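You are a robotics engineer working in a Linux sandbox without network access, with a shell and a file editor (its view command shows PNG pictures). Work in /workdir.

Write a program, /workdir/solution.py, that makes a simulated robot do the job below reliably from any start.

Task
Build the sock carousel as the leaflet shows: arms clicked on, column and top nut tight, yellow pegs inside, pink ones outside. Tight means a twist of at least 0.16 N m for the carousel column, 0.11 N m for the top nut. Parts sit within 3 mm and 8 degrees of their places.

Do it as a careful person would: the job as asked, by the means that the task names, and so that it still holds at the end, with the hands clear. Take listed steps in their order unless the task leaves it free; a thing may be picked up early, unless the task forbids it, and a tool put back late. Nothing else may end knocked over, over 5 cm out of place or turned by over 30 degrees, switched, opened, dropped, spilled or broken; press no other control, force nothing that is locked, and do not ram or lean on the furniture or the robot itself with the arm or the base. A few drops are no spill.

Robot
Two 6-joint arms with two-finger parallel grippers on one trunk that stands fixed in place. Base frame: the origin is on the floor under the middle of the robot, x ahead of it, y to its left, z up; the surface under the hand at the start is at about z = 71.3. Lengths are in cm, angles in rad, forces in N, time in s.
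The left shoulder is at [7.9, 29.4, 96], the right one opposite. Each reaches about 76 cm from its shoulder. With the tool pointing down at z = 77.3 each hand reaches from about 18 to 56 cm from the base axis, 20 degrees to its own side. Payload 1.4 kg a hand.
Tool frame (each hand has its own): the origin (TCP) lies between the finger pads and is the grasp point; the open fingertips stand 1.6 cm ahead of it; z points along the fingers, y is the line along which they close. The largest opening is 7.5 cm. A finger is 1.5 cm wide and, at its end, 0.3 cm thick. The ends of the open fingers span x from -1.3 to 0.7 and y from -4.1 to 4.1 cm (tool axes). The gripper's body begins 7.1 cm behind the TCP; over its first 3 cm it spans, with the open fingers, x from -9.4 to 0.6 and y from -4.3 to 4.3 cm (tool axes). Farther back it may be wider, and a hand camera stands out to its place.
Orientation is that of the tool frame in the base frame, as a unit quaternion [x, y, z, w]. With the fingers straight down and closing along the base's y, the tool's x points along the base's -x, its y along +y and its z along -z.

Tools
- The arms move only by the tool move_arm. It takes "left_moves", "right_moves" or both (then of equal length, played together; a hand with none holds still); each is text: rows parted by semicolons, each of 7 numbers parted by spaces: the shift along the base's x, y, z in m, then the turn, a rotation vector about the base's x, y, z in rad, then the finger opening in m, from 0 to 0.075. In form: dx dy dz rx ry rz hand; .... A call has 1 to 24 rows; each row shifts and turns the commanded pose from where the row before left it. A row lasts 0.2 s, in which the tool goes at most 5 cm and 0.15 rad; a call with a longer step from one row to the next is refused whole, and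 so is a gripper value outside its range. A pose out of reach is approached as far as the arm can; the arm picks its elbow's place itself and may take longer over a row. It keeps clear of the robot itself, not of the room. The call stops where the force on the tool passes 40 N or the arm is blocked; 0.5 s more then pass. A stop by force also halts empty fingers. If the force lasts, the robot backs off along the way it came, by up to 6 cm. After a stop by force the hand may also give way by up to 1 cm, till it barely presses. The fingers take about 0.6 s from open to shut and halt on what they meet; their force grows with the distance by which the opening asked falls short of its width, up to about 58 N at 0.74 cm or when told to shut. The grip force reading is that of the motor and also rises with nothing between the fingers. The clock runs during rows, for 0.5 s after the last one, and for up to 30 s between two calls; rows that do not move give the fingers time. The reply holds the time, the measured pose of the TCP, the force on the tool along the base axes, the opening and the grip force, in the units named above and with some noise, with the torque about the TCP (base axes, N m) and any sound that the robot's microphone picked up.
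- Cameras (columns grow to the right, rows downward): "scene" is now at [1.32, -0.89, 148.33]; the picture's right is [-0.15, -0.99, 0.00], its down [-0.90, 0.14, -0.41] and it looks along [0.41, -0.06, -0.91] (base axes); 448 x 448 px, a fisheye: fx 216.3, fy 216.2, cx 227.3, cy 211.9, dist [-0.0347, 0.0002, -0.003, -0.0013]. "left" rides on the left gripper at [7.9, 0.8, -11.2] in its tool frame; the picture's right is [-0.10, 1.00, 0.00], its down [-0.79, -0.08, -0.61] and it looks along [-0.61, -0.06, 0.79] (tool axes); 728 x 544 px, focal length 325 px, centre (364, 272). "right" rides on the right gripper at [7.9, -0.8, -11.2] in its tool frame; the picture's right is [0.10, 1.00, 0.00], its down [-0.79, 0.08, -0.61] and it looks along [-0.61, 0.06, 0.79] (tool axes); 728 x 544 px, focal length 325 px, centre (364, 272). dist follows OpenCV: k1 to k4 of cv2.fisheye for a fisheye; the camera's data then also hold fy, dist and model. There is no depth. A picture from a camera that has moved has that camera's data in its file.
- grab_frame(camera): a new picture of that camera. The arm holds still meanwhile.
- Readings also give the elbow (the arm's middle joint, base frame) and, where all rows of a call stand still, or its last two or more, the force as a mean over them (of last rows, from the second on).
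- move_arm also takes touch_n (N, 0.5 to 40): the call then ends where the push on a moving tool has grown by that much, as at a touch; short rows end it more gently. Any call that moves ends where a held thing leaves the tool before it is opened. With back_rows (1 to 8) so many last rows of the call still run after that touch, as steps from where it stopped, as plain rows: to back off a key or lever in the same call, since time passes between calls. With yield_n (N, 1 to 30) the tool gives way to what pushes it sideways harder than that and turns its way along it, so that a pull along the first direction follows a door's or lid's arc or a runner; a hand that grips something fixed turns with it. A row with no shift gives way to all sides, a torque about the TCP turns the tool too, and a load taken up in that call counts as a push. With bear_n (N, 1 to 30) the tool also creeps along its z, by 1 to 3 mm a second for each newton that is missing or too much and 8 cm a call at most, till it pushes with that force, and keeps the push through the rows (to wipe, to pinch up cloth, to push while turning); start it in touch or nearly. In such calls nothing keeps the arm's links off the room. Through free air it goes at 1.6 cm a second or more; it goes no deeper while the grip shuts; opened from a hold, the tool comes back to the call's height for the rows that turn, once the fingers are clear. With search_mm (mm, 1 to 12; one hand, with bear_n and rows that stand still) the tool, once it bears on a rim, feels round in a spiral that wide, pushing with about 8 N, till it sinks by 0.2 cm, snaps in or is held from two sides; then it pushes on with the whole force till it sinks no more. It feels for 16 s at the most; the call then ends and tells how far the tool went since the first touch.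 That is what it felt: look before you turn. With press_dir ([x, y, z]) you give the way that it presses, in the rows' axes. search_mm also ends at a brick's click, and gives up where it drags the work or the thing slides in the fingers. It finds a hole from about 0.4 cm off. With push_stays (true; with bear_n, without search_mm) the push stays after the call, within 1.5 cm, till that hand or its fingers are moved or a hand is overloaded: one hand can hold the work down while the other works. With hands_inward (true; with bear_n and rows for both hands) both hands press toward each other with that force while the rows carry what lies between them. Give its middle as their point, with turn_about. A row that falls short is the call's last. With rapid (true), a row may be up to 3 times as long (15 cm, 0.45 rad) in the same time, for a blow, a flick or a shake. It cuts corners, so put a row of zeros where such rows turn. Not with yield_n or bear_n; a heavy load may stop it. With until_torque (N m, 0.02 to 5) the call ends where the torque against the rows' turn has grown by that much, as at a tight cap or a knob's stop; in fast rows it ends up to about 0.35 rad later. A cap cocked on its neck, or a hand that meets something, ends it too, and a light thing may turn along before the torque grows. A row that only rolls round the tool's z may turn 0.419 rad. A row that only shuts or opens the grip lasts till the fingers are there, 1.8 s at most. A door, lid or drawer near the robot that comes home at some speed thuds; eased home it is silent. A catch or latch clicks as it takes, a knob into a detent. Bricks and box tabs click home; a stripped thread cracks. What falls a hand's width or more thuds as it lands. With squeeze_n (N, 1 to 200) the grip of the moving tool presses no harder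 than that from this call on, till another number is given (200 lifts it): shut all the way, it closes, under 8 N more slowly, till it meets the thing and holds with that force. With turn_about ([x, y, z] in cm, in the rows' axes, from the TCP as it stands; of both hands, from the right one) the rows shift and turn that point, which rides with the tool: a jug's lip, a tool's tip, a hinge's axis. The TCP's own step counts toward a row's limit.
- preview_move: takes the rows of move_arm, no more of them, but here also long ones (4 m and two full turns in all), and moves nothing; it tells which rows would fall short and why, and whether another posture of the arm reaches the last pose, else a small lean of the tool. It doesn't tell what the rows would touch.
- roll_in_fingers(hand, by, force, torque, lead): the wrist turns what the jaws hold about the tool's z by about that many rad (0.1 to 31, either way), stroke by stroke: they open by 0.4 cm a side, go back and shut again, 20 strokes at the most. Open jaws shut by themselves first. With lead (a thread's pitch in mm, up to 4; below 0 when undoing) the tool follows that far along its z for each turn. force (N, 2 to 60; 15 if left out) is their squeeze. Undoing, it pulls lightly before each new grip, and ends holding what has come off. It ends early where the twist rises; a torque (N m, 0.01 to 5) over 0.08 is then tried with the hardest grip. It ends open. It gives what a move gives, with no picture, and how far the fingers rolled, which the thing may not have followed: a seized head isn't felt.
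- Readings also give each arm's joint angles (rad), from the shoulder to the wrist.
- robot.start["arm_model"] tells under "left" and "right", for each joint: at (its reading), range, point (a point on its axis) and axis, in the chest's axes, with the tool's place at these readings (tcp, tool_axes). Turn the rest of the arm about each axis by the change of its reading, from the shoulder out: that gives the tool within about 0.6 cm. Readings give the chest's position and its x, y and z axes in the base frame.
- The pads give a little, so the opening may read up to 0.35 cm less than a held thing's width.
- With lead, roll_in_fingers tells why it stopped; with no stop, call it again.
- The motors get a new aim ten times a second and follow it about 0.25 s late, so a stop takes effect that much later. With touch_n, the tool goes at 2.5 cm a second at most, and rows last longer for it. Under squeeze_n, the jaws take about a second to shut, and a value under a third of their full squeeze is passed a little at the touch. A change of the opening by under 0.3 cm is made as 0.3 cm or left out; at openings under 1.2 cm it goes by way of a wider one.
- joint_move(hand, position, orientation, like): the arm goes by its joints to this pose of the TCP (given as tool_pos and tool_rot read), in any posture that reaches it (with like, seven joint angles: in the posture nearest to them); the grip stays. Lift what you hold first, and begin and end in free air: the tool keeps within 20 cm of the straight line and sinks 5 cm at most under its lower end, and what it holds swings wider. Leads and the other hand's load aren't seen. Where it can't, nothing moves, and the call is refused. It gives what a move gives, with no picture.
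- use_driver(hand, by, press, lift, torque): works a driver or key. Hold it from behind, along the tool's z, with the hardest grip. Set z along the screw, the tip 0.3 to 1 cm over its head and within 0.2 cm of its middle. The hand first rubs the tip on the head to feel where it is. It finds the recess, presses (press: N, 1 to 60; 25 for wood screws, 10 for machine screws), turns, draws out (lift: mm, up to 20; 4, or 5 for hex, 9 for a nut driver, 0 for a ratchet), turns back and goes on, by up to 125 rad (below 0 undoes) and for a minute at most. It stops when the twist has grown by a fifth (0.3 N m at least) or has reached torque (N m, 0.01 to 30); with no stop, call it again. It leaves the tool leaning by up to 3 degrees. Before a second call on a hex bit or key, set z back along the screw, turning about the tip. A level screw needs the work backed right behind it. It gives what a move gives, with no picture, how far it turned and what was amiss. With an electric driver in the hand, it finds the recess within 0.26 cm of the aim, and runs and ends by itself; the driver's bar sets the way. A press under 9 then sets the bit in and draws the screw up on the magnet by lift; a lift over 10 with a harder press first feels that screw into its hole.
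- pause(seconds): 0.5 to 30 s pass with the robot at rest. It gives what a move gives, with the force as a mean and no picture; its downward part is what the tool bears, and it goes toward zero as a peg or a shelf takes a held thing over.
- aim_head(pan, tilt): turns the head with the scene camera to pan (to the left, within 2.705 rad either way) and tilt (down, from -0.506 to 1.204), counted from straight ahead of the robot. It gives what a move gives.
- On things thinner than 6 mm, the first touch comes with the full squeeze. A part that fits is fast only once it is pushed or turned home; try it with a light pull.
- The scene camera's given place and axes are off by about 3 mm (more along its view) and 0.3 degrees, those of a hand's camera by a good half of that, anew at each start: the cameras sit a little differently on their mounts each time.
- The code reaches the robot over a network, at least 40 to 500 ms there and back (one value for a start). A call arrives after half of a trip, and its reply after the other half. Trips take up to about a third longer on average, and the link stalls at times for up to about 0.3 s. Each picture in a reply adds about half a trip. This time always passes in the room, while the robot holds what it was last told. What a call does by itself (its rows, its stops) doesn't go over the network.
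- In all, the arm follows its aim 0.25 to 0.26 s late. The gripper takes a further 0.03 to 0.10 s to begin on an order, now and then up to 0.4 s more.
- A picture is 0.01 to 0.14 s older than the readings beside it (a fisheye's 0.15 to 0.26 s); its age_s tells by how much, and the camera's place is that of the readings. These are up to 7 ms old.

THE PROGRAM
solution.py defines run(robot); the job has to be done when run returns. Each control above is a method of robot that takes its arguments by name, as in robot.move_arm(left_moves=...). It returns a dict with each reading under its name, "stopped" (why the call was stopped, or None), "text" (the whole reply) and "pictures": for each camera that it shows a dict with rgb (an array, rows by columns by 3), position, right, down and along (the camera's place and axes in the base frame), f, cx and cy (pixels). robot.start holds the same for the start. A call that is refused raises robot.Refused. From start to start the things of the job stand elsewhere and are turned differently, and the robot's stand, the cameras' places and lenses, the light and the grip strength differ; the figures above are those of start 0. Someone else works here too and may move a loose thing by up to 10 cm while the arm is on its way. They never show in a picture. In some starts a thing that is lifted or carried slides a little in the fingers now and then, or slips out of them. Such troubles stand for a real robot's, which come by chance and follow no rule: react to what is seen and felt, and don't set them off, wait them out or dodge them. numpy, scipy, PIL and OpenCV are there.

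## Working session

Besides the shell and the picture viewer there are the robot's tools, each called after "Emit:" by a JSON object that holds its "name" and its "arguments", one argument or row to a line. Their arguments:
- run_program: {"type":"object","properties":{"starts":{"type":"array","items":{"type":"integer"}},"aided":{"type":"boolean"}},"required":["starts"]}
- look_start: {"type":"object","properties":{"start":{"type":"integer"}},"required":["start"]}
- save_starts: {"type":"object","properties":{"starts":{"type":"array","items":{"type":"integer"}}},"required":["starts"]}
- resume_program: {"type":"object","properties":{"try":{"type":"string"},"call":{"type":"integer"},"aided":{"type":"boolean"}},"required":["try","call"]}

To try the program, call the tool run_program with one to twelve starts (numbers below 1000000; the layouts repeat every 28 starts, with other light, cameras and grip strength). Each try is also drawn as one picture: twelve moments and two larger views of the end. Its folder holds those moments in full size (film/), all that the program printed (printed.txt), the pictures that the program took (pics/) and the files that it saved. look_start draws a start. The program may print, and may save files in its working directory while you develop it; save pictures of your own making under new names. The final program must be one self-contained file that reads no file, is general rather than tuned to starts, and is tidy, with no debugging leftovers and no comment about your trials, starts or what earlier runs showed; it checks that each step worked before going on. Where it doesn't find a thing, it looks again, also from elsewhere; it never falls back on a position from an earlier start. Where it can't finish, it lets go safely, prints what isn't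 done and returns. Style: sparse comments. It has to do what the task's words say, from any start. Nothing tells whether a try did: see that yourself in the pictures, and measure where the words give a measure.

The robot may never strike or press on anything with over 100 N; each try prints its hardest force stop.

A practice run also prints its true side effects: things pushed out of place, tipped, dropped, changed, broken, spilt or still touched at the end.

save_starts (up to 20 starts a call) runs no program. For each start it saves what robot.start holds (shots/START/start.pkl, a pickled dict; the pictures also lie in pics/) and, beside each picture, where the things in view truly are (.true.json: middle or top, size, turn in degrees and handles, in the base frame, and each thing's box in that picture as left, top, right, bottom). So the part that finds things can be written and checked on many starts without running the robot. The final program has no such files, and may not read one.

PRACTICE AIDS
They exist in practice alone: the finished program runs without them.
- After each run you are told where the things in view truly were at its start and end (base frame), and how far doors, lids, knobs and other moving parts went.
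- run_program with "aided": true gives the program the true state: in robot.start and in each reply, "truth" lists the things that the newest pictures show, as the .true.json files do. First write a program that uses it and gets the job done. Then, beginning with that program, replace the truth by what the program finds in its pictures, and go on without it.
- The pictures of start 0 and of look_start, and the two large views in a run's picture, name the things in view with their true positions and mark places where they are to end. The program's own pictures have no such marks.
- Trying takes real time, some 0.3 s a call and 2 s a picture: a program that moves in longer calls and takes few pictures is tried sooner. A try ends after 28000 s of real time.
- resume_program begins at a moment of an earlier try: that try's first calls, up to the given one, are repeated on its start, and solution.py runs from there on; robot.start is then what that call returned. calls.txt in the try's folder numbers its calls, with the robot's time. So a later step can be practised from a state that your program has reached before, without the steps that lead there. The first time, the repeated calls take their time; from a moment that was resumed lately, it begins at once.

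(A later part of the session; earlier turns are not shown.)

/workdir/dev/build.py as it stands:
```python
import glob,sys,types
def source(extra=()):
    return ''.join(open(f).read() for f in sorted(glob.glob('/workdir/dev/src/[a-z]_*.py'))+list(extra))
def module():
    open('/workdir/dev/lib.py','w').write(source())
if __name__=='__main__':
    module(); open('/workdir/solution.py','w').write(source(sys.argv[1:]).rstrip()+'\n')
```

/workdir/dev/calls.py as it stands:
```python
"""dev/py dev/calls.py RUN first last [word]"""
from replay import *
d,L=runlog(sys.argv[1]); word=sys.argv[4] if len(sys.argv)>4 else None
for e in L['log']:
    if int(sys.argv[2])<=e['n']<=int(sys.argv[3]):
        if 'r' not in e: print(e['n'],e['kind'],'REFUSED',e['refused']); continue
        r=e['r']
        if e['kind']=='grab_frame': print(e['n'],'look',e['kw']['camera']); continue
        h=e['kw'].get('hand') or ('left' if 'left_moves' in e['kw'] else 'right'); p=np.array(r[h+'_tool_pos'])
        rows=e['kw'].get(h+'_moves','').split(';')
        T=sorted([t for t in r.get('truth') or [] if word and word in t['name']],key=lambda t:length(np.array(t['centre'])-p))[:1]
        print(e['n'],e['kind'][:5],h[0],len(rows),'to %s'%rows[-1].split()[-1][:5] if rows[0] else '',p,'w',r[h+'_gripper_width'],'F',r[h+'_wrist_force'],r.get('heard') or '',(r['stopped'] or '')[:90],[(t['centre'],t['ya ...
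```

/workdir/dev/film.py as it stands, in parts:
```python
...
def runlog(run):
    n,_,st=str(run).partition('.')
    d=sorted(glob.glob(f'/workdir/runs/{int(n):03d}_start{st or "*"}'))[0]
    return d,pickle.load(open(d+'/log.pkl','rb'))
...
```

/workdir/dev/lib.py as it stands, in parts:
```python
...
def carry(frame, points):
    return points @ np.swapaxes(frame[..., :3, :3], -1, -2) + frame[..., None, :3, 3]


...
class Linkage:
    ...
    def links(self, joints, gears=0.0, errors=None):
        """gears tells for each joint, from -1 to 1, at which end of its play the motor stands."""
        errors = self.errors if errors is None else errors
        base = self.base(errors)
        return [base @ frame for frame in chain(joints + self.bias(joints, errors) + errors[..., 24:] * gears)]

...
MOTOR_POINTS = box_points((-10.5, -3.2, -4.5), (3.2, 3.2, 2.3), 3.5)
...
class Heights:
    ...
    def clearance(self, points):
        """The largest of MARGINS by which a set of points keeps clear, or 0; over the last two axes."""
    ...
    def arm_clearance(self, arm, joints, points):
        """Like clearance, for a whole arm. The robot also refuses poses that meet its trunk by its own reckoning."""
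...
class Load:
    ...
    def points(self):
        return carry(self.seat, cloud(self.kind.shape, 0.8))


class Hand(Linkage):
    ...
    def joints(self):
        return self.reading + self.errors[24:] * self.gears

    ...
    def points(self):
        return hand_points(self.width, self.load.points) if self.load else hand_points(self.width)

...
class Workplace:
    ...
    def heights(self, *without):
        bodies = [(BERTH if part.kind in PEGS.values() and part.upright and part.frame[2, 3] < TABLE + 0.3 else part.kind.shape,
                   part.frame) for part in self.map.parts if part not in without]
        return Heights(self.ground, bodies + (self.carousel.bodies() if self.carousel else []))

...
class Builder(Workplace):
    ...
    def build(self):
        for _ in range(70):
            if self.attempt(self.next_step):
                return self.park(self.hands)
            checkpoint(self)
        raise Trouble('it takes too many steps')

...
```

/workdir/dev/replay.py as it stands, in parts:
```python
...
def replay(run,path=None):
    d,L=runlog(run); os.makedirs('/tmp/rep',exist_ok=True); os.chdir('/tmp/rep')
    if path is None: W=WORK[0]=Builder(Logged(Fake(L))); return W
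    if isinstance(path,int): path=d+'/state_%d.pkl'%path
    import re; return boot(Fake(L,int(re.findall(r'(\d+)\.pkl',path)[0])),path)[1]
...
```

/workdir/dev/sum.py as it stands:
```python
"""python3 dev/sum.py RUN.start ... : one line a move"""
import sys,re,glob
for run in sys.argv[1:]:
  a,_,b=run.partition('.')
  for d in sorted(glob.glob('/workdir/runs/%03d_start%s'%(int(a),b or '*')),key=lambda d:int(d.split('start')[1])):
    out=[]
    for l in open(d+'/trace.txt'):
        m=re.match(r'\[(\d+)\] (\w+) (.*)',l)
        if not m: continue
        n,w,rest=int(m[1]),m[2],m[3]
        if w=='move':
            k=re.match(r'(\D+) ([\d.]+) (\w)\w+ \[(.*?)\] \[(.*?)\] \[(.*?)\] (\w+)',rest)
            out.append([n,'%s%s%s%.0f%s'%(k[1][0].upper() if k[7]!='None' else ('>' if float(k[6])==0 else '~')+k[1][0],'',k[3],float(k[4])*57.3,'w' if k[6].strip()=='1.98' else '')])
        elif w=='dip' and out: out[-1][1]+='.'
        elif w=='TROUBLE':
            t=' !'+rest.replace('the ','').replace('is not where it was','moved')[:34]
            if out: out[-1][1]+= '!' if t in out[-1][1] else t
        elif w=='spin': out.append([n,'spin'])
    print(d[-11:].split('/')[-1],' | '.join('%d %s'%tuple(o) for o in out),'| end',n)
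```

Emit:
{"name": "run_program", "arguments": {
  "starts": [35,12,0,10,26,25],
  "aided": true
}}

```text
start 35: the program ran to its end; ended at 900 s after 534 calls; force stops 0; side effects: cr arm2 is still touched; picture: runs/059_start35/film.png
truly, at the start (base frame, cm): weighted carousel foot middle [36.9, 9.7, 75.8], turned -64.0 degrees; carousel hub middle [59.1, 3.0, 75.1], turned -53.0 degrees; carousel arm middle [36.1, -6.7, 74.5], turned -49.0 degrees; carousel arm middle [33.6, -9.8, 74.5], turned 137.0 degrees; carousel arm middle [44.3, -5.6, 74.5], turned -48.0 degrees; carousel arm middle [50.7, -2.9, 74.5], turned -40.0 degrees; yellow sock peg middle [47.4, -14.7, 76.0], turned 51.0 degrees; yellow sock peg middle [53.1, -24.0, 76.6], turned -145.0 degrees; yellow sock peg middle [62.9, -6.0, 76.6], turned 48.0 degrees; yellow sock peg middle [41.3, -14.1, 76.6], turned -18.0 degrees; pink sock peg middle [56.7, 9.3, 76.6], turned -54.0 degrees; pink sock peg middle [64.1, -24.3, 76.6], turned 108.0 degrees; pink sock peg middle [48.1, -25.2, 76.6], turned -1.0 degrees; pink sock peg middle [18.8, 6.9, 76.6], turned -45.0 degrees; carousel column middle [50.2, 15.6, 75.6], turned 94.0 degrees; top nut middle [72.0, -8.5, 75.0], turned 165.0 degrees
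truly, at the end (base frame, cm): weighted carousel foot middle [37.9, 9.4, 75.8], turned -55.0 degrees; carousel hub middle [37.9, 9.4, 85.8], turned 40.0 degrees; carousel arm middle [42.5, 13.3, 86.4], turned 41.0 degrees; carousel arm middle [33.3, 5.6, 86.4], turned -140.0 degrees; carousel arm middle [31.3, 10.3, 88.5], turned 176.0 degrees; carousel arm middle [41.7, 4.8, 86.4], turned -50.0 degrees; yellow sock peg middle [47.4, -14.7, 76.0], turned 51.0 degrees; yellow sock peg middle [53.1, -24.0, 76.6], turned -145.0 degrees; yellow sock peg middle [62.9, -6.0, 76.6], turned 48.0 degrees; yellow sock peg middle [41.3, -14.1, 76.6], turned -18.0 degrees; pink sock peg middle [64.1, -24.3, 76.6], turned 108.0 degrees; pink sock peg middle [48.1, -25.2, 76.6], turned -1.0 degrees; pink sock peg middle [59.3, -32.4, 74.6], turned 159.0 degrees; carousel column middle [37.9, 9.4, 82.1], turned 169.0 degrees; top nut middle [72.0, -8.5, 75.0], turned 165.0 degrees; crank grip middle [24.0, 30.4, 75.7], turned 135.0 degrees
Trying again: the pink peg is not held properly
Trying again: the carousel is not where it was
Trying again: the hub is not where it was
Trying again: the arm is not where it was
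Trying again: the arm is not where it was
Trying again: the arm is not where it was
Trying again: the arm is not where it was
Trying again: no free way for the right arm
Trying again: no free way for the right arm
Trying again: no free way for the right arm
Trying again: the carousel is not where it was
Traceback (most recent call last):
  File "solution.py", line 2772, in run
    W.build()
    ~~~~~~~^^
  File "solution.py", line 2574, in build
    if self.attempt(self.next_step):
       ~~~~~~~~~~~~^^^^^^^^^^^^^^^^
  File "solution.py", line 2543, in attempt
    raise Trouble('too many setbacks')
<run_path>.Trouble: too many setbacks

start 12: the program ran to its end; ended at 1762 s after 761 calls; force stops 0; side effects: none; picture: runs/059_start12/film.png
truly, at the start (base frame, cm): weighted carousel foot middle [31.2, 19.4, 75.8], turned -52.0 degrees; carousel hub middle [56.7, 4.2, 75.1], turned -25.0 degrees; carousel arm middle [34.8, -3.0, 74.5], turned -32.0 degrees; carousel arm middle [61.6, -22.4, 74.5], turned 156.0 degrees; carousel arm middle [40.6, 2.2, 74.5], turned -38.0 degrees; carousel arm middle [46.5, 2.2, 74.5], turned -44.0 degrees; yellow sock peg middle [61.5, -11.7, 76.6], turned -99.0 degrees; yellow sock peg middle [48.9, -5.6, 76.6], turned -93.0 degrees; yellow sock peg middle [71.9, 3.7, 76.6], turned -62.0 degrees; yellow sock peg middle [44.1, -5.0, 76.6], turned -125.0 degrees; pink sock peg middle [22.8, 4.0, 76.6], turned 27.0 degrees; pink sock peg middle [48.6, 8.4, 76.6], turned -110.0 degrees; pink sock peg middle [45.9, 13.8, 76.6], turned 20.0 degrees; pink sock peg middle [24.9, 8.7, 76.6], turned -132.0 degrees; carousel column middle [51.1, 12.7, 79.9], turned 133.0 degrees; top nut middle [64.4,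 -2.6, 75.0], turned 66.0 degrees
truly, at the end (base frame, cm): weighted carousel foot middle [31.1, 19.4, 75.8], turned -53.0 degrees; carousel hub middle [31.1, 19.4, 85.8], turned 75.0 degrees; carousel arm middle [25.4, 21.0, 86.4], turned 164.0 degrees; carousel arm middle [36.9, 17.8, 86.4], turned -16.0 degrees; carousel arm middle [32.6, 25.2, 86.4], turned 75.0 degrees; carousel arm middle [29.6, 13.6, 86.4], turned -104.0 degrees; yellow sock peg middle [32.6, 25.2, 85.6], turned -104.0 degrees; yellow sock peg middle [36.9, 17.8, 85.6], turned -16.0 degrees; yellow sock peg middle [71.3, 5.5, 74.7], turned 98.0 degrees; yellow sock peg middle [29.7, 13.7, 85.6], turned -105.0 degrees; pink sock peg middle [22.8, 4.0, 76.6], turned 27.0 degrees; pink sock peg middle [48.6, 8.4, 76.6], turned -110.0 degrees; pink sock peg middle [45.9, 13.8, 76.6], turned 20.0 degrees; pink sock peg middle [37.4, -11.0, 76.7], turned -120.0 degrees; carousel column middle [31.1, 19.4, 82.1], turned 66.0 degrees; top nut middle [31.1, 19.4, 88.0], turned 79.0 degrees
Trying again: the nut is not held as it should be
Trying again: the yellow peg is not held properly
Trying again: the yellow peg is not where it was
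Trying again: no hand can take hold of the yellow peg
Trying again: no hand can take hold of the yellow peg
Trying again: no hand can take hold of the yellow peg
Trying again: no hand can take hold of the yellow peg
Trying again: no hand can take hold of the yellow peg
Trying again: no hand can take hold of the yellow peg
Trying again: no hand can take hold of the yellow peg
Trying again: no hand can take hold of the yellow peg
Traceback (most recent call last):
  File "solution.py", line 2772, in run
    W.build()
    ~~~~~~~^^
  File "solution.py", line 2574, in build
    if self.attempt(self.next_step):
       ~~~~~~~~~~~~^^^^^^^^^^^^^^^^
  File "solution.py", line 2543, in attempt
    raise Trouble('too many setbacks')
<run_path>.Trouble: too many setbacks

start 0: the program ran to its end; ended at 1615 s after 948 calls; force stops 0; side effects: none; picture: runs/059_start0/film.png
truly, at the start (base frame, cm): weighted carousel foot middle [32.7, 24.5, 75.8], turned -36.0 degrees; carousel hub middle [74.6, 6.7, 75.1], turned 25.0 degrees; carousel arm middle [37.4, -1.4, 74.5], turned -51.0 degrees; carousel arm middle [27.2, 6.5, 74.5], turned 29.0 degrees; carousel arm middle [39.1, 6.8, 74.5], turned -41.0 degrees; carousel arm middle [48.4, 8.9, 74.5], turned 126.0 degrees; yellow sock peg middle [67.0, -0.1, 76.6], turned -161.0 degrees; yellow sock peg middle [54.3, -17.0, 76.6], turned 150.0 degrees; yellow sock peg middle [40.2, 12.0, 76.6], turned 37.0 degrees; yellow sock peg middle [59.5, -10.0, 76.6], turned 171.0 degrees; pink sock peg middle [46.7, 18.0, 76.6], turned -21.0 degrees; pink sock peg middle [59.4, -15.4, 76.6], turned -81.0 degrees; pink sock peg middle [41.8, -13.4, 76.6], turned -169.0 degrees; pink sock peg middle [29.6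, 0.2, 76.6], turned 124.0 degrees; carousel column middle [55.8, 14.1, 75.6], turned -61.0 degrees; top nut middle [63.5, 6.6, 75.0], turned 138.0 degrees
truly, at the end (base frame, cm): weighted carousel foot middle [32.6, 24.6, 75.8], turned -36.0 degrees; carousel hub middle [32.7, 24.6, 85.8], turned -2.0 degrees; carousel arm middle [32.9, 30.6, 86.4], turned 87.0 degrees; carousel arm middle [32.5, 18.6, 86.4], turned -91.0 degrees; carousel arm middle [38.6, 24.4, 86.4], turned -3.0 degrees; carousel arm middle [26.7, 24.8, 86.4], turned 177.0 degrees; yellow sock peg middle [38.6, 24.4, 85.6], turned -3.0 degrees; yellow sock peg middle [32.5, 18.6, 85.6], turned -91.0 degrees; yellow sock peg middle [26.7, 24.8, 85.6], turned -3.0 degrees; yellow sock peg middle [32.9, 30.5, 85.6], turned 87.0 degrees; pink sock peg middle [42.3, 24.2, 85.6], turned 177.0 degrees; pink sock peg middle [32.4, 14.9, 85.7], turned -92.0 degrees; pink sock peg middle [33.1, 34.2, 85.6], turned 86.0 degrees; pink sock peg middle [23.0, 25.0, 85.6], turned -4.0 degrees; carousel column middle [32.6, 24.6, 82.1], turned 81.0 degrees; top nut middle [32.6, 24.6, 88.0], turned 63.0 degrees
Trying again: the arm does not click

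start 10: the program ran to its end; ended at 1766 s after 1076 calls; force stops 0; side effects: none; picture: runs/059_start10/film.png
truly, at the start (base frame, cm): weighted carousel foot middle [39.4, 8.0, 75.8], turned -93.0 degrees; carousel hub middle [46.6, -19.7, 75.1], turned 74.0 degrees; carousel arm middle [28.4, 4.2, 74.5], turned -100.0 degrees; carousel arm middle [20.4, -10.3, 74.5], turned -92.0 degrees; carousel arm middle [28.3, -14.2, 74.5], turned -179.0 degrees; carousel arm middle [39.0, -18.5, 74.5], turned -90.0 degrees; yellow sock peg middle [44.8, -33.7, 76.6], turned -51.0 degrees; yellow sock peg middle [24.9, -19.9, 76.6], turned 56.0 degrees; yellow sock peg middle [49.7, -35.2, 76.6], turned -15.0 degrees; yellow sock peg middle [34.3, -2.8, 76.6], turned -39.0 degrees; pink sock peg middle [22.4, -37.6, 76.6], turned -57.0 degrees; pink sock peg middle [33.8, -37.3, 76.6], turned 131.0 degrees; pink sock peg middle [24.7, -5.7, 76.6], turned -107.0 degrees; pink sock peg middle [41.3, -8.4, 76.6], turned 63.0 degrees; carousel column middle [48.1, -7.4, 75.6], turned 98.0 degrees; top nut middle [60.6, -38.9, 75.0], turned 106.0 degrees
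truly, at the end (base frame, cm): weighted carousel foot middle [39.3, 8.0, 75.8], turned -93.0 degrees; carousel hub middle [39.3, 8.0, 85.8], turned -84.0 degrees; carousel arm middle [38.8, 13.9, 86.4], turned 95.0 degrees; carousel arm middle [33.4, 7.4, 86.4], turned -174.0 degrees; carousel arm middle [40.4, 2.1, 86.4], turned -78.0 degrees; carousel arm middle [45.3, 8.4, 86.4], turned 3.0 degrees; yellow sock peg middle [40.3, 2.1, 85.6], turned -79.0 degrees; yellow sock peg middle [33.4, 7.4, 85.6], turned 8.0 degrees; yellow sock peg middle [38.8, 13.9, 85.6], turned -87.0 degrees; yellow sock peg middle [45.2, 8.4, 85.6], turned -178.0 degrees; pink sock peg middle [41.2, -1.4, 85.6], turned -79.0 degrees; pink sock peg middle [38.5, 17.6, 85.6], turned 94.0 degrees; pink sock peg middle [29.7, 7.0, 85.6], turned 6.0 degrees; pink sock peg middle [49.0, 8.5, 85.6], turned -177.0 degrees; carousel column middle [39.3, 8.0, 82.1], turned -172.0 degrees; top nut middle [39.3, 8.0, 88.0], turned 150.0 degrees
Trying again: the carousel is not where it was
Trying again: the pink peg is not where it was

start 26: the program ran to its end; ended at 1996 s after 1340 calls; force stops 1, the hardest at 40 N; side effects: cr arm0 is still touched; picture: runs/059_start26/film.png
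truly, at the start (base frame, cm): weighted carousel foot middle [29.6, 15.0, 75.8], turned -48.0 degrees; carousel hub middle [55.8, 3.9, 75.1], turned -31.0 degrees; carousel arm middle [66.4, -16.1, 74.5], turned -67.0 degrees; carousel arm middle [26.3, 4.1, 74.5], turned 142.0 degrees; carousel arm middle [37.9, -1.2, 74.5], turned 102.0 degrees; carousel arm middle [42.8, 5.5, 74.5], turned -49.0 degrees; yellow sock peg middle [45.7, 10.6, 76.6], turned 139.0 degrees; yellow sock peg middle [56.3, -26.9, 76.6], turned 59.0 degrees; yellow sock peg middle [63.7, -4.4, 76.6], turned -68.0 degrees; yellow sock peg middle [41.7, 13.4, 76.6], turned 51.0 degrees; pink sock peg middle [41.0, -10.0, 76.6], turned 162.0 degrees; pink sock peg middle [48.6, 0.5, 76.6], turned 20.0 degrees; pink sock peg middle [46.6, -5.7, 76.6], turned 72.0 degrees; pink sock peg middle [48.5, -23.9, 76.6], turned 30.0 degrees; carousel column middle [51.4, 13.9, 75.6], turned 117.0 degrees; top nut middle [72.0, -3.8, 75.0], turned 14.0 degrees
truly, at the end (base frame, cm): weighted carousel foot middle [28.7, 14.7, 75.8], turned -62.0 degrees; carousel hub middle [28.7, 14.7, 85.8], turned -43.0 degrees; carousel arm middle [24.2, 18.7, 86.3], turned 138.0 degrees; carousel arm middle [24.6, 10.3, 86.5], turned -133.0 degrees; carousel arm middle [33.1, 10.7, 86.6], turned -42.0 degrees; carousel arm middle [32.9, 18.9, 86.5], turned 44.0 degrees; yellow sock peg middle [45.7, 10.6, 76.6], turned 139.0 degrees; yellow sock peg middle [42.7, -1.6, 76.7], turned 30.0 degrees; carousel column middle [28.7, 14.7, 82.1], turned -126.0 degrees; top nut middle [72.0, -3.8, 75.0], turned 14.0 degrees; crank grip middle [20.5, 33.9, 75.7], turned 135.0 degrees; thumb nut middle [22.8, 40.8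, 74.7], turned 135.0 degrees; spacer sleeve middle [27.2, 45.6, 76.3], turned -45.0 degrees; carousel leaflet middle [59.0, 25.0, 87.3], turned -45.0 degrees; spacer sleeve middle [23.3, 49.5, 76.3], turned -45.0 degrees; peg block middle [50.9, -12.0, 75.2], turned -45.0 degrees
Trying again: the column does not go in
Trying again: the right arm was stopped: stopped in row 19 (right hand): the held thing left the tool; the commanded pose is now the measured one
Trying again: the arm does not click
Trying again: the arm does not click
Trying again: the arm does not click
Trying again: the arm does not click
Trying again: the arm does not click
Trying again: the arm does not click
Trying again: the arm does not click
Trying again: the arm does not click
Traceback (most recent call last):
  File "solution.py", line 2772, in run
    W.build()
    ~~~~~~~^^
  File "solution.py", line 2574, in build
    if self.attempt(self.next_step):
       ~~~~~~~~~~~~^^^^^^^^^^^^^^^^
  File "solution.py", line 2543, in attempt
    raise Trouble('too many setbacks')
<run_path>.Trouble: too many setbacks

start 25: the program ran to its end; ended at 602 s after 373 calls; force stops 0; side effects: cr arm1 is still touched; picture: runs/059_start25/film.png
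truly, at the start (base frame, cm): weighted carousel foot middle [23.6, 21.5, 75.8], turned -43.0 degrees; carousel hub middle [48.9, 9.7, 75.1], turned 156.0 degrees; carousel arm middle [24.4, 6.0, 74.5], turned 133.0 degrees; carousel arm middle [34.8, -4.4, 74.5], turned 164.0 degrees; carousel arm middle [38.2, 4.3, 74.5], turned -51.0 degrees; carousel arm middle [41.5, 8.3, 74.5], turned -45.0 degrees; yellow sock peg middle [36.9, -15.0, 76.6], turned 117.0 degrees; yellow sock peg middle [30.4, 13.3, 76.6], turned -25.0 degrees; yellow sock peg middle [58.7, -17.1, 76.6], turned 142.0 degrees; yellow sock peg middle [42.4, -3.5, 76.6], turned -9.0 degrees; pink sock peg middle [54.2, 2.3, 76.6], turned -78.0 degrees; pink sock peg middle [62.1, 1.3, 76.6], turned -72.0 degrees; pink sock peg middle [61.7, -9.6, 76.6], turned -140.0 degrees; pink sock peg middle [50.0, -20.3, 76.6], turned 99.0 degrees; carousel column middle [36.0, 27.4, 75.6], turned -179.0 degrees; top nut middle [68.1, 5.3, 75.0], turned 16.0 degrees
truly, at the end (base frame, cm): weighted carousel foot middle [23.6, 21.4, 75.8], turned -44.0 degrees; carousel hub middle [23.6, 21.4, 85.8], turned 133.0 degrees; carousel arm middle [19.6, 25.8, 86.4], turned 132.0 degrees; carousel arm middle [19.1, 17.6, 91.5], turned -137.0 degrees; carousel arm middle [27.7, 17.1, 86.4], turned -46.0 degrees; carousel arm middle [28.0, 25.4, 86.4], turned 42.0 degrees; carousel column middle [23.6, 21.4, 82.1], turned -112.0 degrees; top nut middle [68.1, 5.3, 75.0], turned 16.0 degrees; crank grip middle [17.0, 37.5, 75.7], turned 135.0 degrees; axle cap middle [26.2, 43.8, 74.7], turned 135.0 degrees; thumb nut middle [19.3, 44.3, 74.7], turned 135.0 degrees; spacer sleeve middle [23.7, 49.1, 76.3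], turned -45.0 degrees; thumb nut middle [15.2, 48.4, 74.7], turned 135.0 degrees; carousel leaflet middle [54.0, 30.1, 87.3], turned -44.0 degrees; spacer sleeve middle [19.8, 53.0, 76.3], turned -45.0 degrees; sock middle [38.8, -56.7, 71.8], its own corners (two of the hem, then the upper outer ends) [[56.5, -49.3, 72.2], [35.9, -48.2, 71.5], [23.4, -69.5, 71.6], [30.7, -72.9, 71.7]], the middle of its top edge [42.7, -53.3, 71.5], 100% lying open
Trying again: the arm does not come in line
Trying again: no free way for the left arm
Trying again: no free way for the left arm
Trying again: no free way for the left arm
Trying again: no free way for the left arm
Trying again: no free way for the left arm
Trying again: no free way for the left arm
Trying again: no free way for the left arm
Traceback (most recent call last):
  File "solution.py", line 2772, in run
    W.build()
    ~~~~~~~^^
  File "solution.py", line 2574, in build
    if self.attempt(self.next_step):
       ~~~~~~~~~~~~^^^^^^^^^^^^^^^^
  File "solution.py", line 2543, in attempt
    raise Trouble('too many setbacks')
<run_path>.Trouble: too many setbacks
```

```bash
cd /workdir; python3 dev/sum.py 59; awk -F'[][]' '$2>=315' runs/059_start25/trace.txt | cut -c1-160 | grep -v held | tail -32; dev/py dev/calls.py 59.25 345 373 | cut -c1-230 | tail -22
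```

```text
059_start0 44 ~cl90 | 68 Cl75. | 166 >hl52 | 176 ~nl40 | 198 ~yr50 | 224 >hl52 | 236 Hl52. | 272 Al-15. | 300 Al20. | 333 ~ar30 | 356 Al-15. !arm does not click | 400 Al0. | 429 ~ar20 | 454 Al10. | 487 Nl20.. | 624 Yl10. | 651 Yl10. | 677 Yr30. | 722 spin | 734 Yr30.. | 783 Pl20. | 819 Pl0. | 853 Pr30. | 890 spin | 901 Pr30. | end 946
059_start10 44 ~ar10 | 64 ~yr10 | 83 ~cl-50 | 106 Cr68 !carousel moved | 137 Cl40... | 279 Hr30. | 318 Al20. | 365 Ar30. | 411 Ar30. | 453 >al30 | 465 >ar30 | 476 ~pr20 | 496 >ar15 | 503 Al0. | 529 Nr40. | 636 Yr20. | 682 Yr20.. | 747 Yl30.. | 804 Yr40. | 845 Pr20. | 889 Pr30. | 922 spin | 932 Pr10 !pink peg moved | 938 spin | 947 Pr-15. | 993 ~pr47w | 1013 Pr10. | end 1074
059_start12 60 ~pr10 | 83 Cl30. | 175 Hl30. | 205 Al20. | 235 Al20. | 261 Ar40. | 299 spin | 309 Al10. | 339 Nr52 !nut is not held as it should be | 371 Nl30. | 483 Yr20. | 521 Yl30. | 551 Yr50. | 593 ~yl66 !yellow peg is not held properly | 610 >yr72 !yellow peg moved | 616 >yr65 !no hand can take hold of yellow pe!!!!!!! | end 761
059_start25 44 ~yl20 | 67 ~cl-75 | 89 Cr68. | 195 Hl10. | 226 Al10. | 255 Al0. | 285 Al0. | 313 ~ar10 | 334 Al-30 !arm does not come in line !no free way for left arm!!!!!! | end 373
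059_start26 46 ~ar10 | 67 ~yr30 | 87 ~cl-60 | 110 Cr75.......... !column does not go in | 331 Cr75..... | 486 Hl30. | 518 Al20. | 555 Al0. | 579 ~ar10 !right arm was stopped: stopped in  | 593 Al0. | 624 >ar40 | 636 >ar40 | 644 >ar40 | 652 >ar40 | 660 >ar40 | 669 >ar40 | 678 >ar40 | 687 >ar40 | 695 >ar40 | 702 >ar40 | 710 >ar40 | 726 >ar40 | 733 Ar30....... !arm does not click | 888 Al20. !arm does not click | 936 Al20. !arm does not click | 973 Al0. !arm does not click | 1011 Al20. !arm does not click | 1050 Al10. !arm does not click | 1100 Al10.. !arm does not click | 1160 Al10.......... !arm does not click | end 1340
059_start35 44 ~ar30 | 65 ~pl-15 !pink peg is not held properly | 76 ~pr-30w | 99 ~cl-90 | 124 Cl60 !carousel moved | 150 Cl40.. | 261 Hr46 !hub moved | 271 Hr46. | 322 Al20.. | 361 Al40.. | 410 ~al30 | 430 Ar20. | 456 Al0 !arm moved | 467 Al0 !arm moved | 470 Al0 !arm moved | 473 Ar20 !arm moved | 479 spin | 489 ~ar30 !no free way for right arm!! | 518 Al46 !carousel moved | end 534
[318] confirm arm 0.99 137.00 1.00 0.91 [-0.07  0.05  0.02 -0.   -0.    0.  ] [-0.  0. -0.]
[320] confirm arm 0.98 172.00 1.00 0.96 [ 0.01 -0.05 -0.03 -0.   -0.   -0.  ] [-0.02  0.   -0.03]
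[321] pick miss [ 0.08  0.25  0.02  0.   -0.    0.  ]
[327]    land 0.43 0.46 [-2.  -2.4  0.1]
[328]    land 0.13 0.03 [-2.2 -2.8  1.3]
[329]    land -0.17 -0.05 [1.4 1.  2.7]
[330] set down [([33.4, -1.1, 74.5], 60.0, 0, 74.0)]
[334] move arm 3.03 left [-0.52] [0.14] [1.8] 2 [33.35 -0.94 74.5 ]
[339] confirm arm 0.99 124.00 1.00 1.00 [-0.02 -0.   -0.03 -0.    0.    0.  ] [ 0.    0.   -0.01]
[341] confirm arm 0.99 105.00 1.00 0.80 [-0.08 -0.04  0.02 -0.   -0.   -0.  ] [-0.   -0.    0.02]
[342] pick miss [ 0.12 -0.09 -0.03 -0.   -0.    0.  ]
   [347] met 0.79/49 0.97/417 dz 0.02 spun [-0.03 -0.05  0.11] [ 0.2 -0.2 42.5] [(133.0, 0)] SKEW seen 0.4 true 0 ERR arm lean -30 along 0.07 prior 0.06 lat 0.0
[347]    miss [ 12.2   18.23  -3.75   0.27  -0.22 -14.69]
   [349] met 0.84/52 0.96/417 dz 0.05 spun [-0.04 -0.05  0.1 ] [ 0.2 -0.1 42.6] [(133.0, 0)] SKEW seen -0.1 true -1 ERR arm lean -30 along 0.10 prior 0.07 lat 0
[349]    miss [ 5.44  8.24 -1.59  0.09 -0.04 -6.52]
   [355] met 0.83/52 0.96/422 dz 0.05 spun [-0.03 -0.04  0.08] [ 0.3 -0.5 42.5] [(133.0, 0)] SKEW seen 0.5 true 0 ERR arm lean -30 along -0.81 prior -0.81 lat 0
[355]    miss [-7.45 -2.87  1.1  -0.53  8.16  2.14]
   [361] met 0.77/31 0.98/396 dz 0.01 spun [-0.03 -0.05  0.07] [ 0.1 -0.1 42.7] [(133.0, 0)] SKEW seen -0.6 true -1 ERR arm lean -30 along -0.73 prior -0.75 lat
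[361]    miss [ 2.76  5.3  -0.82  0.22 -0.32 -4.01]
   [368] met 0.81/29 0.96/397 dz 0.01 spun [-0.02 -0.04  0.1 ] [ 0.2 -0.1 42.6] [(133.0, 0)] SKEW seen -0.2 true -1 ERR arm lean -30 along -0.66 prior -0.70 lat
[368]    miss [ 4.06  7.9  -0.34  0.42  0.18 -6.23]
[372] TROUBLE the arm does not come in line
[373] TROUBLE no free way for the left arm
[373] TROUBLE no free way for the left arm
[373] TROUBLE no free way for the left arm
[373] TROUBLE no free way for the left arm
[373] TROUBLE no free way for the left arm
[373] TROUBLE no free way for the left arm
[373] TROUBLE no free way for the left arm
352 move_ l 4 to 0.000 [21.19 19.14 89.23] w 1.71 F [0.3, 0.9, 0.4]   []
353 move_ l 4 to 0.000 [21.25 19.21 89.25] w 1.71 F [-0.4, -1.0, 0.3]   []
354 move_ l 4 to 0.000 [21.27 19.23 89.25] w 1.71 F [0.1, -0.4, -1.3]   []
355 look left
356 move_ l 15 to 0.000 [20.68 19.23 89.65] w 1.71 F [0.7, 1.4, 0.3]   []
357 move_ l 4 to 0.000 [20.7  19.26 89.57] w 1.71 F [0.3, 0.6, 1.9]   []
358 move_ l 4 to 0.000 [20.77 19.22 89.6 ] w 1.71 F [-0.9, 2.4, 2.1]   []
359 move_ l 4 to 0.000 [20.74 19.18 89.6 ] w 1.71 F [-0.5, 1.9, 3.0]   []
360 move_ l 4 to 0.000 [20.78 19.22 89.6 ] w 1.71 F [0.2, 0.5, 2.3]   []
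361 look left
362 move_ l 4 to 0.000 [20.64 19.51 89.77] w 1.71 F [0.7, 0.0, -1.4]   []
363 move_ l 4 to 0.000 [20.65 19.59 89.49] w 1.71 F [-1.6, 2.6, 1.8]   []
364 move_ l 4 to 0.000 [20.75 19.54 89.5 ] w 1.71 F [-1.5, 0.7, 1.1]   []
365 move_ l 4 to 0.000 [20.75 19.54 89.5 ] w 1.71 F [-1.8, 0.6, 0.5]   []
366 move_ l 4 to 0.000 [20.74 19.53 89.5 ] w 1.71 F [-0.5, 1.6, 0.4]   []
367 move_ l 4 to 0.000 [20.74 19.53 89.5 ] w 1.71 F [-0.6, 2.6, 0.7]   []
368 look left
369 move_ l 4 to 0.000 [20.75 19.54 89.51] w 1.71 F [-0.5, 0.6, -0.2]   []
370 move_ l 4 to 0.000 [20.75 19.54 89.51] w 1.71 F [-1.9, 0.2, 0.1]   []
371 move_ l 4 to 0.000 [20.75 19.53 89.5 ] w 1.71 F [-1.2, 1.2, 0.9]   []
372 move_ l 4 to 0.000 [20.75 19.53 89.5 ] w 1.71 F [-1.1, 0.5, 0.0]   []
373 move_ l 7 to 0.000 [20.79 19.55 93.73] w 1.71 F [-1.6, -0.1, -2.8]   []
```

```bash
cd /workdir && cat >> dev/replay.py <<'EOF'
def play(run,st,last,loud=False):
    import io,contextlib
    W=replay(run,st); F=W.robot._r; F.L=[e for e in F.L if e['n']<=last]
    with contextlib.redirect_stdout(sys.stdout if loud else io.StringIO()):
        try: W.build()
        except (End,Trouble) as e: err=e
    print(run,W.robot.n,err); return W
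def texts(run,first,last):
    for e in runlog(run)[1]['log']:
        if first<=e['n']<=last and e['kind']!='grab_frame':
            if 'r' not in e: print(e['n'],e['refused']); continue
            h='right' if 'right_moves' in e['kw'] or e['kw'].get('hand')=='right' else 'left'
            print(e['n'],h[0],e['r'][h+'_joint angles'],' '.join(l for l in e['r']['text'].split('\n') if not l.startswith(('left_','right_','time','chest','head')))[:200])
EOF
cat > /tmp/p.py <<'EOF'
from replay import *
texts('59.25',344,358)
W=play('59.25',334,373); h=W.hands[0]; print(h.joints,h.low,h.high); H=W.heights()
L=h.links(h.joints)
print('hand',H.clearance(carry(h.here,h.points())),'motor',H.clearance(carry(L[4],MOTOR_POINTS)),'wrist',L[4][:3,3],H.arm_clearance(h,h.joints[None],h.points()))
EOF
dev/py /tmp/p.py
```

```text
344 l [0.651, 0.712, 0.0, 1.805, 0.527, 1.026, 1.716] left joints allow a turn about the tool's z of: [3.84, -0.175]
345 l [1.093, -0.215, 0.0, 2.271, 0.946, 1.78, -0.403] left joints allow a turn about the tool's z of: [1.745, -2.793]
346 l [1.229, -0.115, 0.0, 2.431, 1.049, 2.025, -1.112] left joints allow a turn about the tool's z of: [0.873, -3.491]
348 l [1.23, -0.099, 0.0, 2.44, 1.011, 2.023, -1.119] left joints allow a turn about the tool's z of: [0.873, -3.491]
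350 l [1.234, -0.087, 0.0, 2.447, 0.993, 2.023, -1.112] left joints allow a turn about the tool's z of: [0.873, -3.491]
351 l [1.236, -0.072, 0.0, 2.447, 0.976, 2.023, -1.114] left joints allow a turn about the tool's z of: [0.873, -3.491]
352 l [1.237, -0.084, 0.0, 2.447, 0.976, 2.025, -1.093] left joints allow a turn about the tool's z of: [0.873, -3.491]
353 l [1.232, -0.086, 0.0, 2.447, 0.976, 2.025, -1.094] left joints allow a turn about the tool's z of: [0.873, -3.491]
354 l [1.23, -0.084, 0.0, 2.447, 0.976, 2.025, -1.094] left joints allow a turn about the tool's z of: [0.873, -3.491]
356 l [1.4, 0.195, 0.0, 2.389, 1.084, 2.222, -0.808] left joints allow a turn about the tool's z of: [1.222, -3.142]
357 l [1.398, 0.201, 0.0, 2.389, 1.084, 2.224, -0.808] left joints allow a turn about the tool's z of: [0.0, 0.0]
358 l [1.396, 0.204, 0.0, 2.389, 1.084, 2.227, -0.813] left joints allow a turn about the tool's z of: [0.0, 0.0]
59.25 373 too many setbacks
[-1.38  0.06  2.33  1.26 -0.64  0.83] [-3.02 -1.54  0.42 -1.54 -1.54 -2.06] [2.58 2.06 3.05 1.54 1.54 2.06]
hand 2.0 motor 0.0 wrist [ 10.27   9.57 101.92] [0.]
```

```bash
cd /workdir && wc -l dev/src/*.py && python3 dev/sum.py 59 | head -150
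```

```text
   106 dev/src/a_geom.py
   180 dev/src/b_shapes.py
   454 dev/src/c_vision.py
   324 dev/src/d_arm.py
   229 dev/src/e_space.py
   234 dev/src/f_hand.py
   348 dev/src/g_job.py
   803 dev/src/h_build.py
  2678 total
059_start0 44 ~cl90 | 68 Cl75. | 166 >hl52 | 176 ~nl40 | 198 ~yr50 | 224 >hl52 | 236 Hl52. | 272 Al-15. | 300 Al20. | 333 ~ar30 | 356 Al-15. !arm does not click | 400 Al0. | 429 ~ar20 | 454 Al10. | 487 Nl20.. | 624 Yl10. | 651 Yl10. | 677 Yr30. | 722 spin | 734 Yr30.. | 783 Pl20. | 819 Pl0. | 853 Pr30. | 890 spin | 901 Pr30. | end 946
059_start10 44 ~ar10 | 64 ~yr10 | 83 ~cl-50 | 106 Cr68 !carousel moved | 137 Cl40... | 279 Hr30. | 318 Al20. | 365 Ar30. | 411 Ar30. | 453 >al30 | 465 >ar30 | 476 ~pr20 | 496 >ar15 | 503 Al0. | 529 Nr40. | 636 Yr20. | 682 Yr20.. | 747 Yl30.. | 804 Yr40. | 845 Pr20. | 889 Pr30. | 922 spin | 932 Pr10 !pink peg moved | 938 spin | 947 Pr-15. | 993 ~pr47w | 1013 Pr10. | end 1074
059_start12 60 ~pr10 | 83 Cl30. | 175 Hl30. | 205 Al20. | 235 Al20. | 261 Ar40. | 299 spin | 309 Al10. | 339 Nr52 !nut is not held as it should be | 371 Nl30. | 483 Yr20. | 521 Yl30. | 551 Yr50. | 593 ~yl66 !yellow peg is not held properly | 610 >yr72 !yellow peg moved | 616 >yr65 !no hand can take hold of yellow pe!!!!!!! | end 761
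059_start25 44 ~yl20 | 67 ~cl-75 | 89 Cr68. | 195 Hl10. | 226 Al10. | 255 Al0. | 285 Al0. | 313 ~ar10 | 334 Al-30 !arm does not come in line !no free way for left arm!!!!!! | end 373
059_start26 46 ~ar10 | 67 ~yr30 | 87 ~cl-60 | 110 Cr75.......... !column does not go in | 331 Cr75..... | 486 Hl30. | 518 Al20. | 555 Al0. | 579 ~ar10 !right arm was stopped: stopped in  | 593 Al0. | 624 >ar40 | 636 >ar40 | 644 >ar40 | 652 >ar40 | 660 >ar40 | 669 >ar40 | 678 >ar40 | 687 >ar40 | 695 >ar40 | 702 >ar40 | 710 >ar40 | 726 >ar40 | 733 Ar30....... !arm does not click | 888 Al20. !arm does not click | 936 Al20. !arm does not click | 973 Al0. !arm does not click | 1011 Al20. !arm does not click | 1050 Al10. !arm does not click | 1100 Al10.. !arm does not click | 1160 Al10.......... !arm does not click | end 1340
059_start35 44 ~ar30 | 65 ~pl-15 !pink peg is not held properly | 76 ~pr-30w | 99 ~cl-90 | 124 Cl60 !carousel moved | 150 Cl40.. | 261 Hr46 !hub moved | 271 Hr46. | 322 Al20.. | 361 Al40.. | 410 ~al30 | 430 Ar20. | 456 Al0 !arm moved | 467 Al0 !arm moved | 470 Al0 !arm moved | 473 Ar20 !arm moved | 479 spin | 489 ~ar30 !no free way for right arm!! | 518 Al46 !carousel moved | end 534
```

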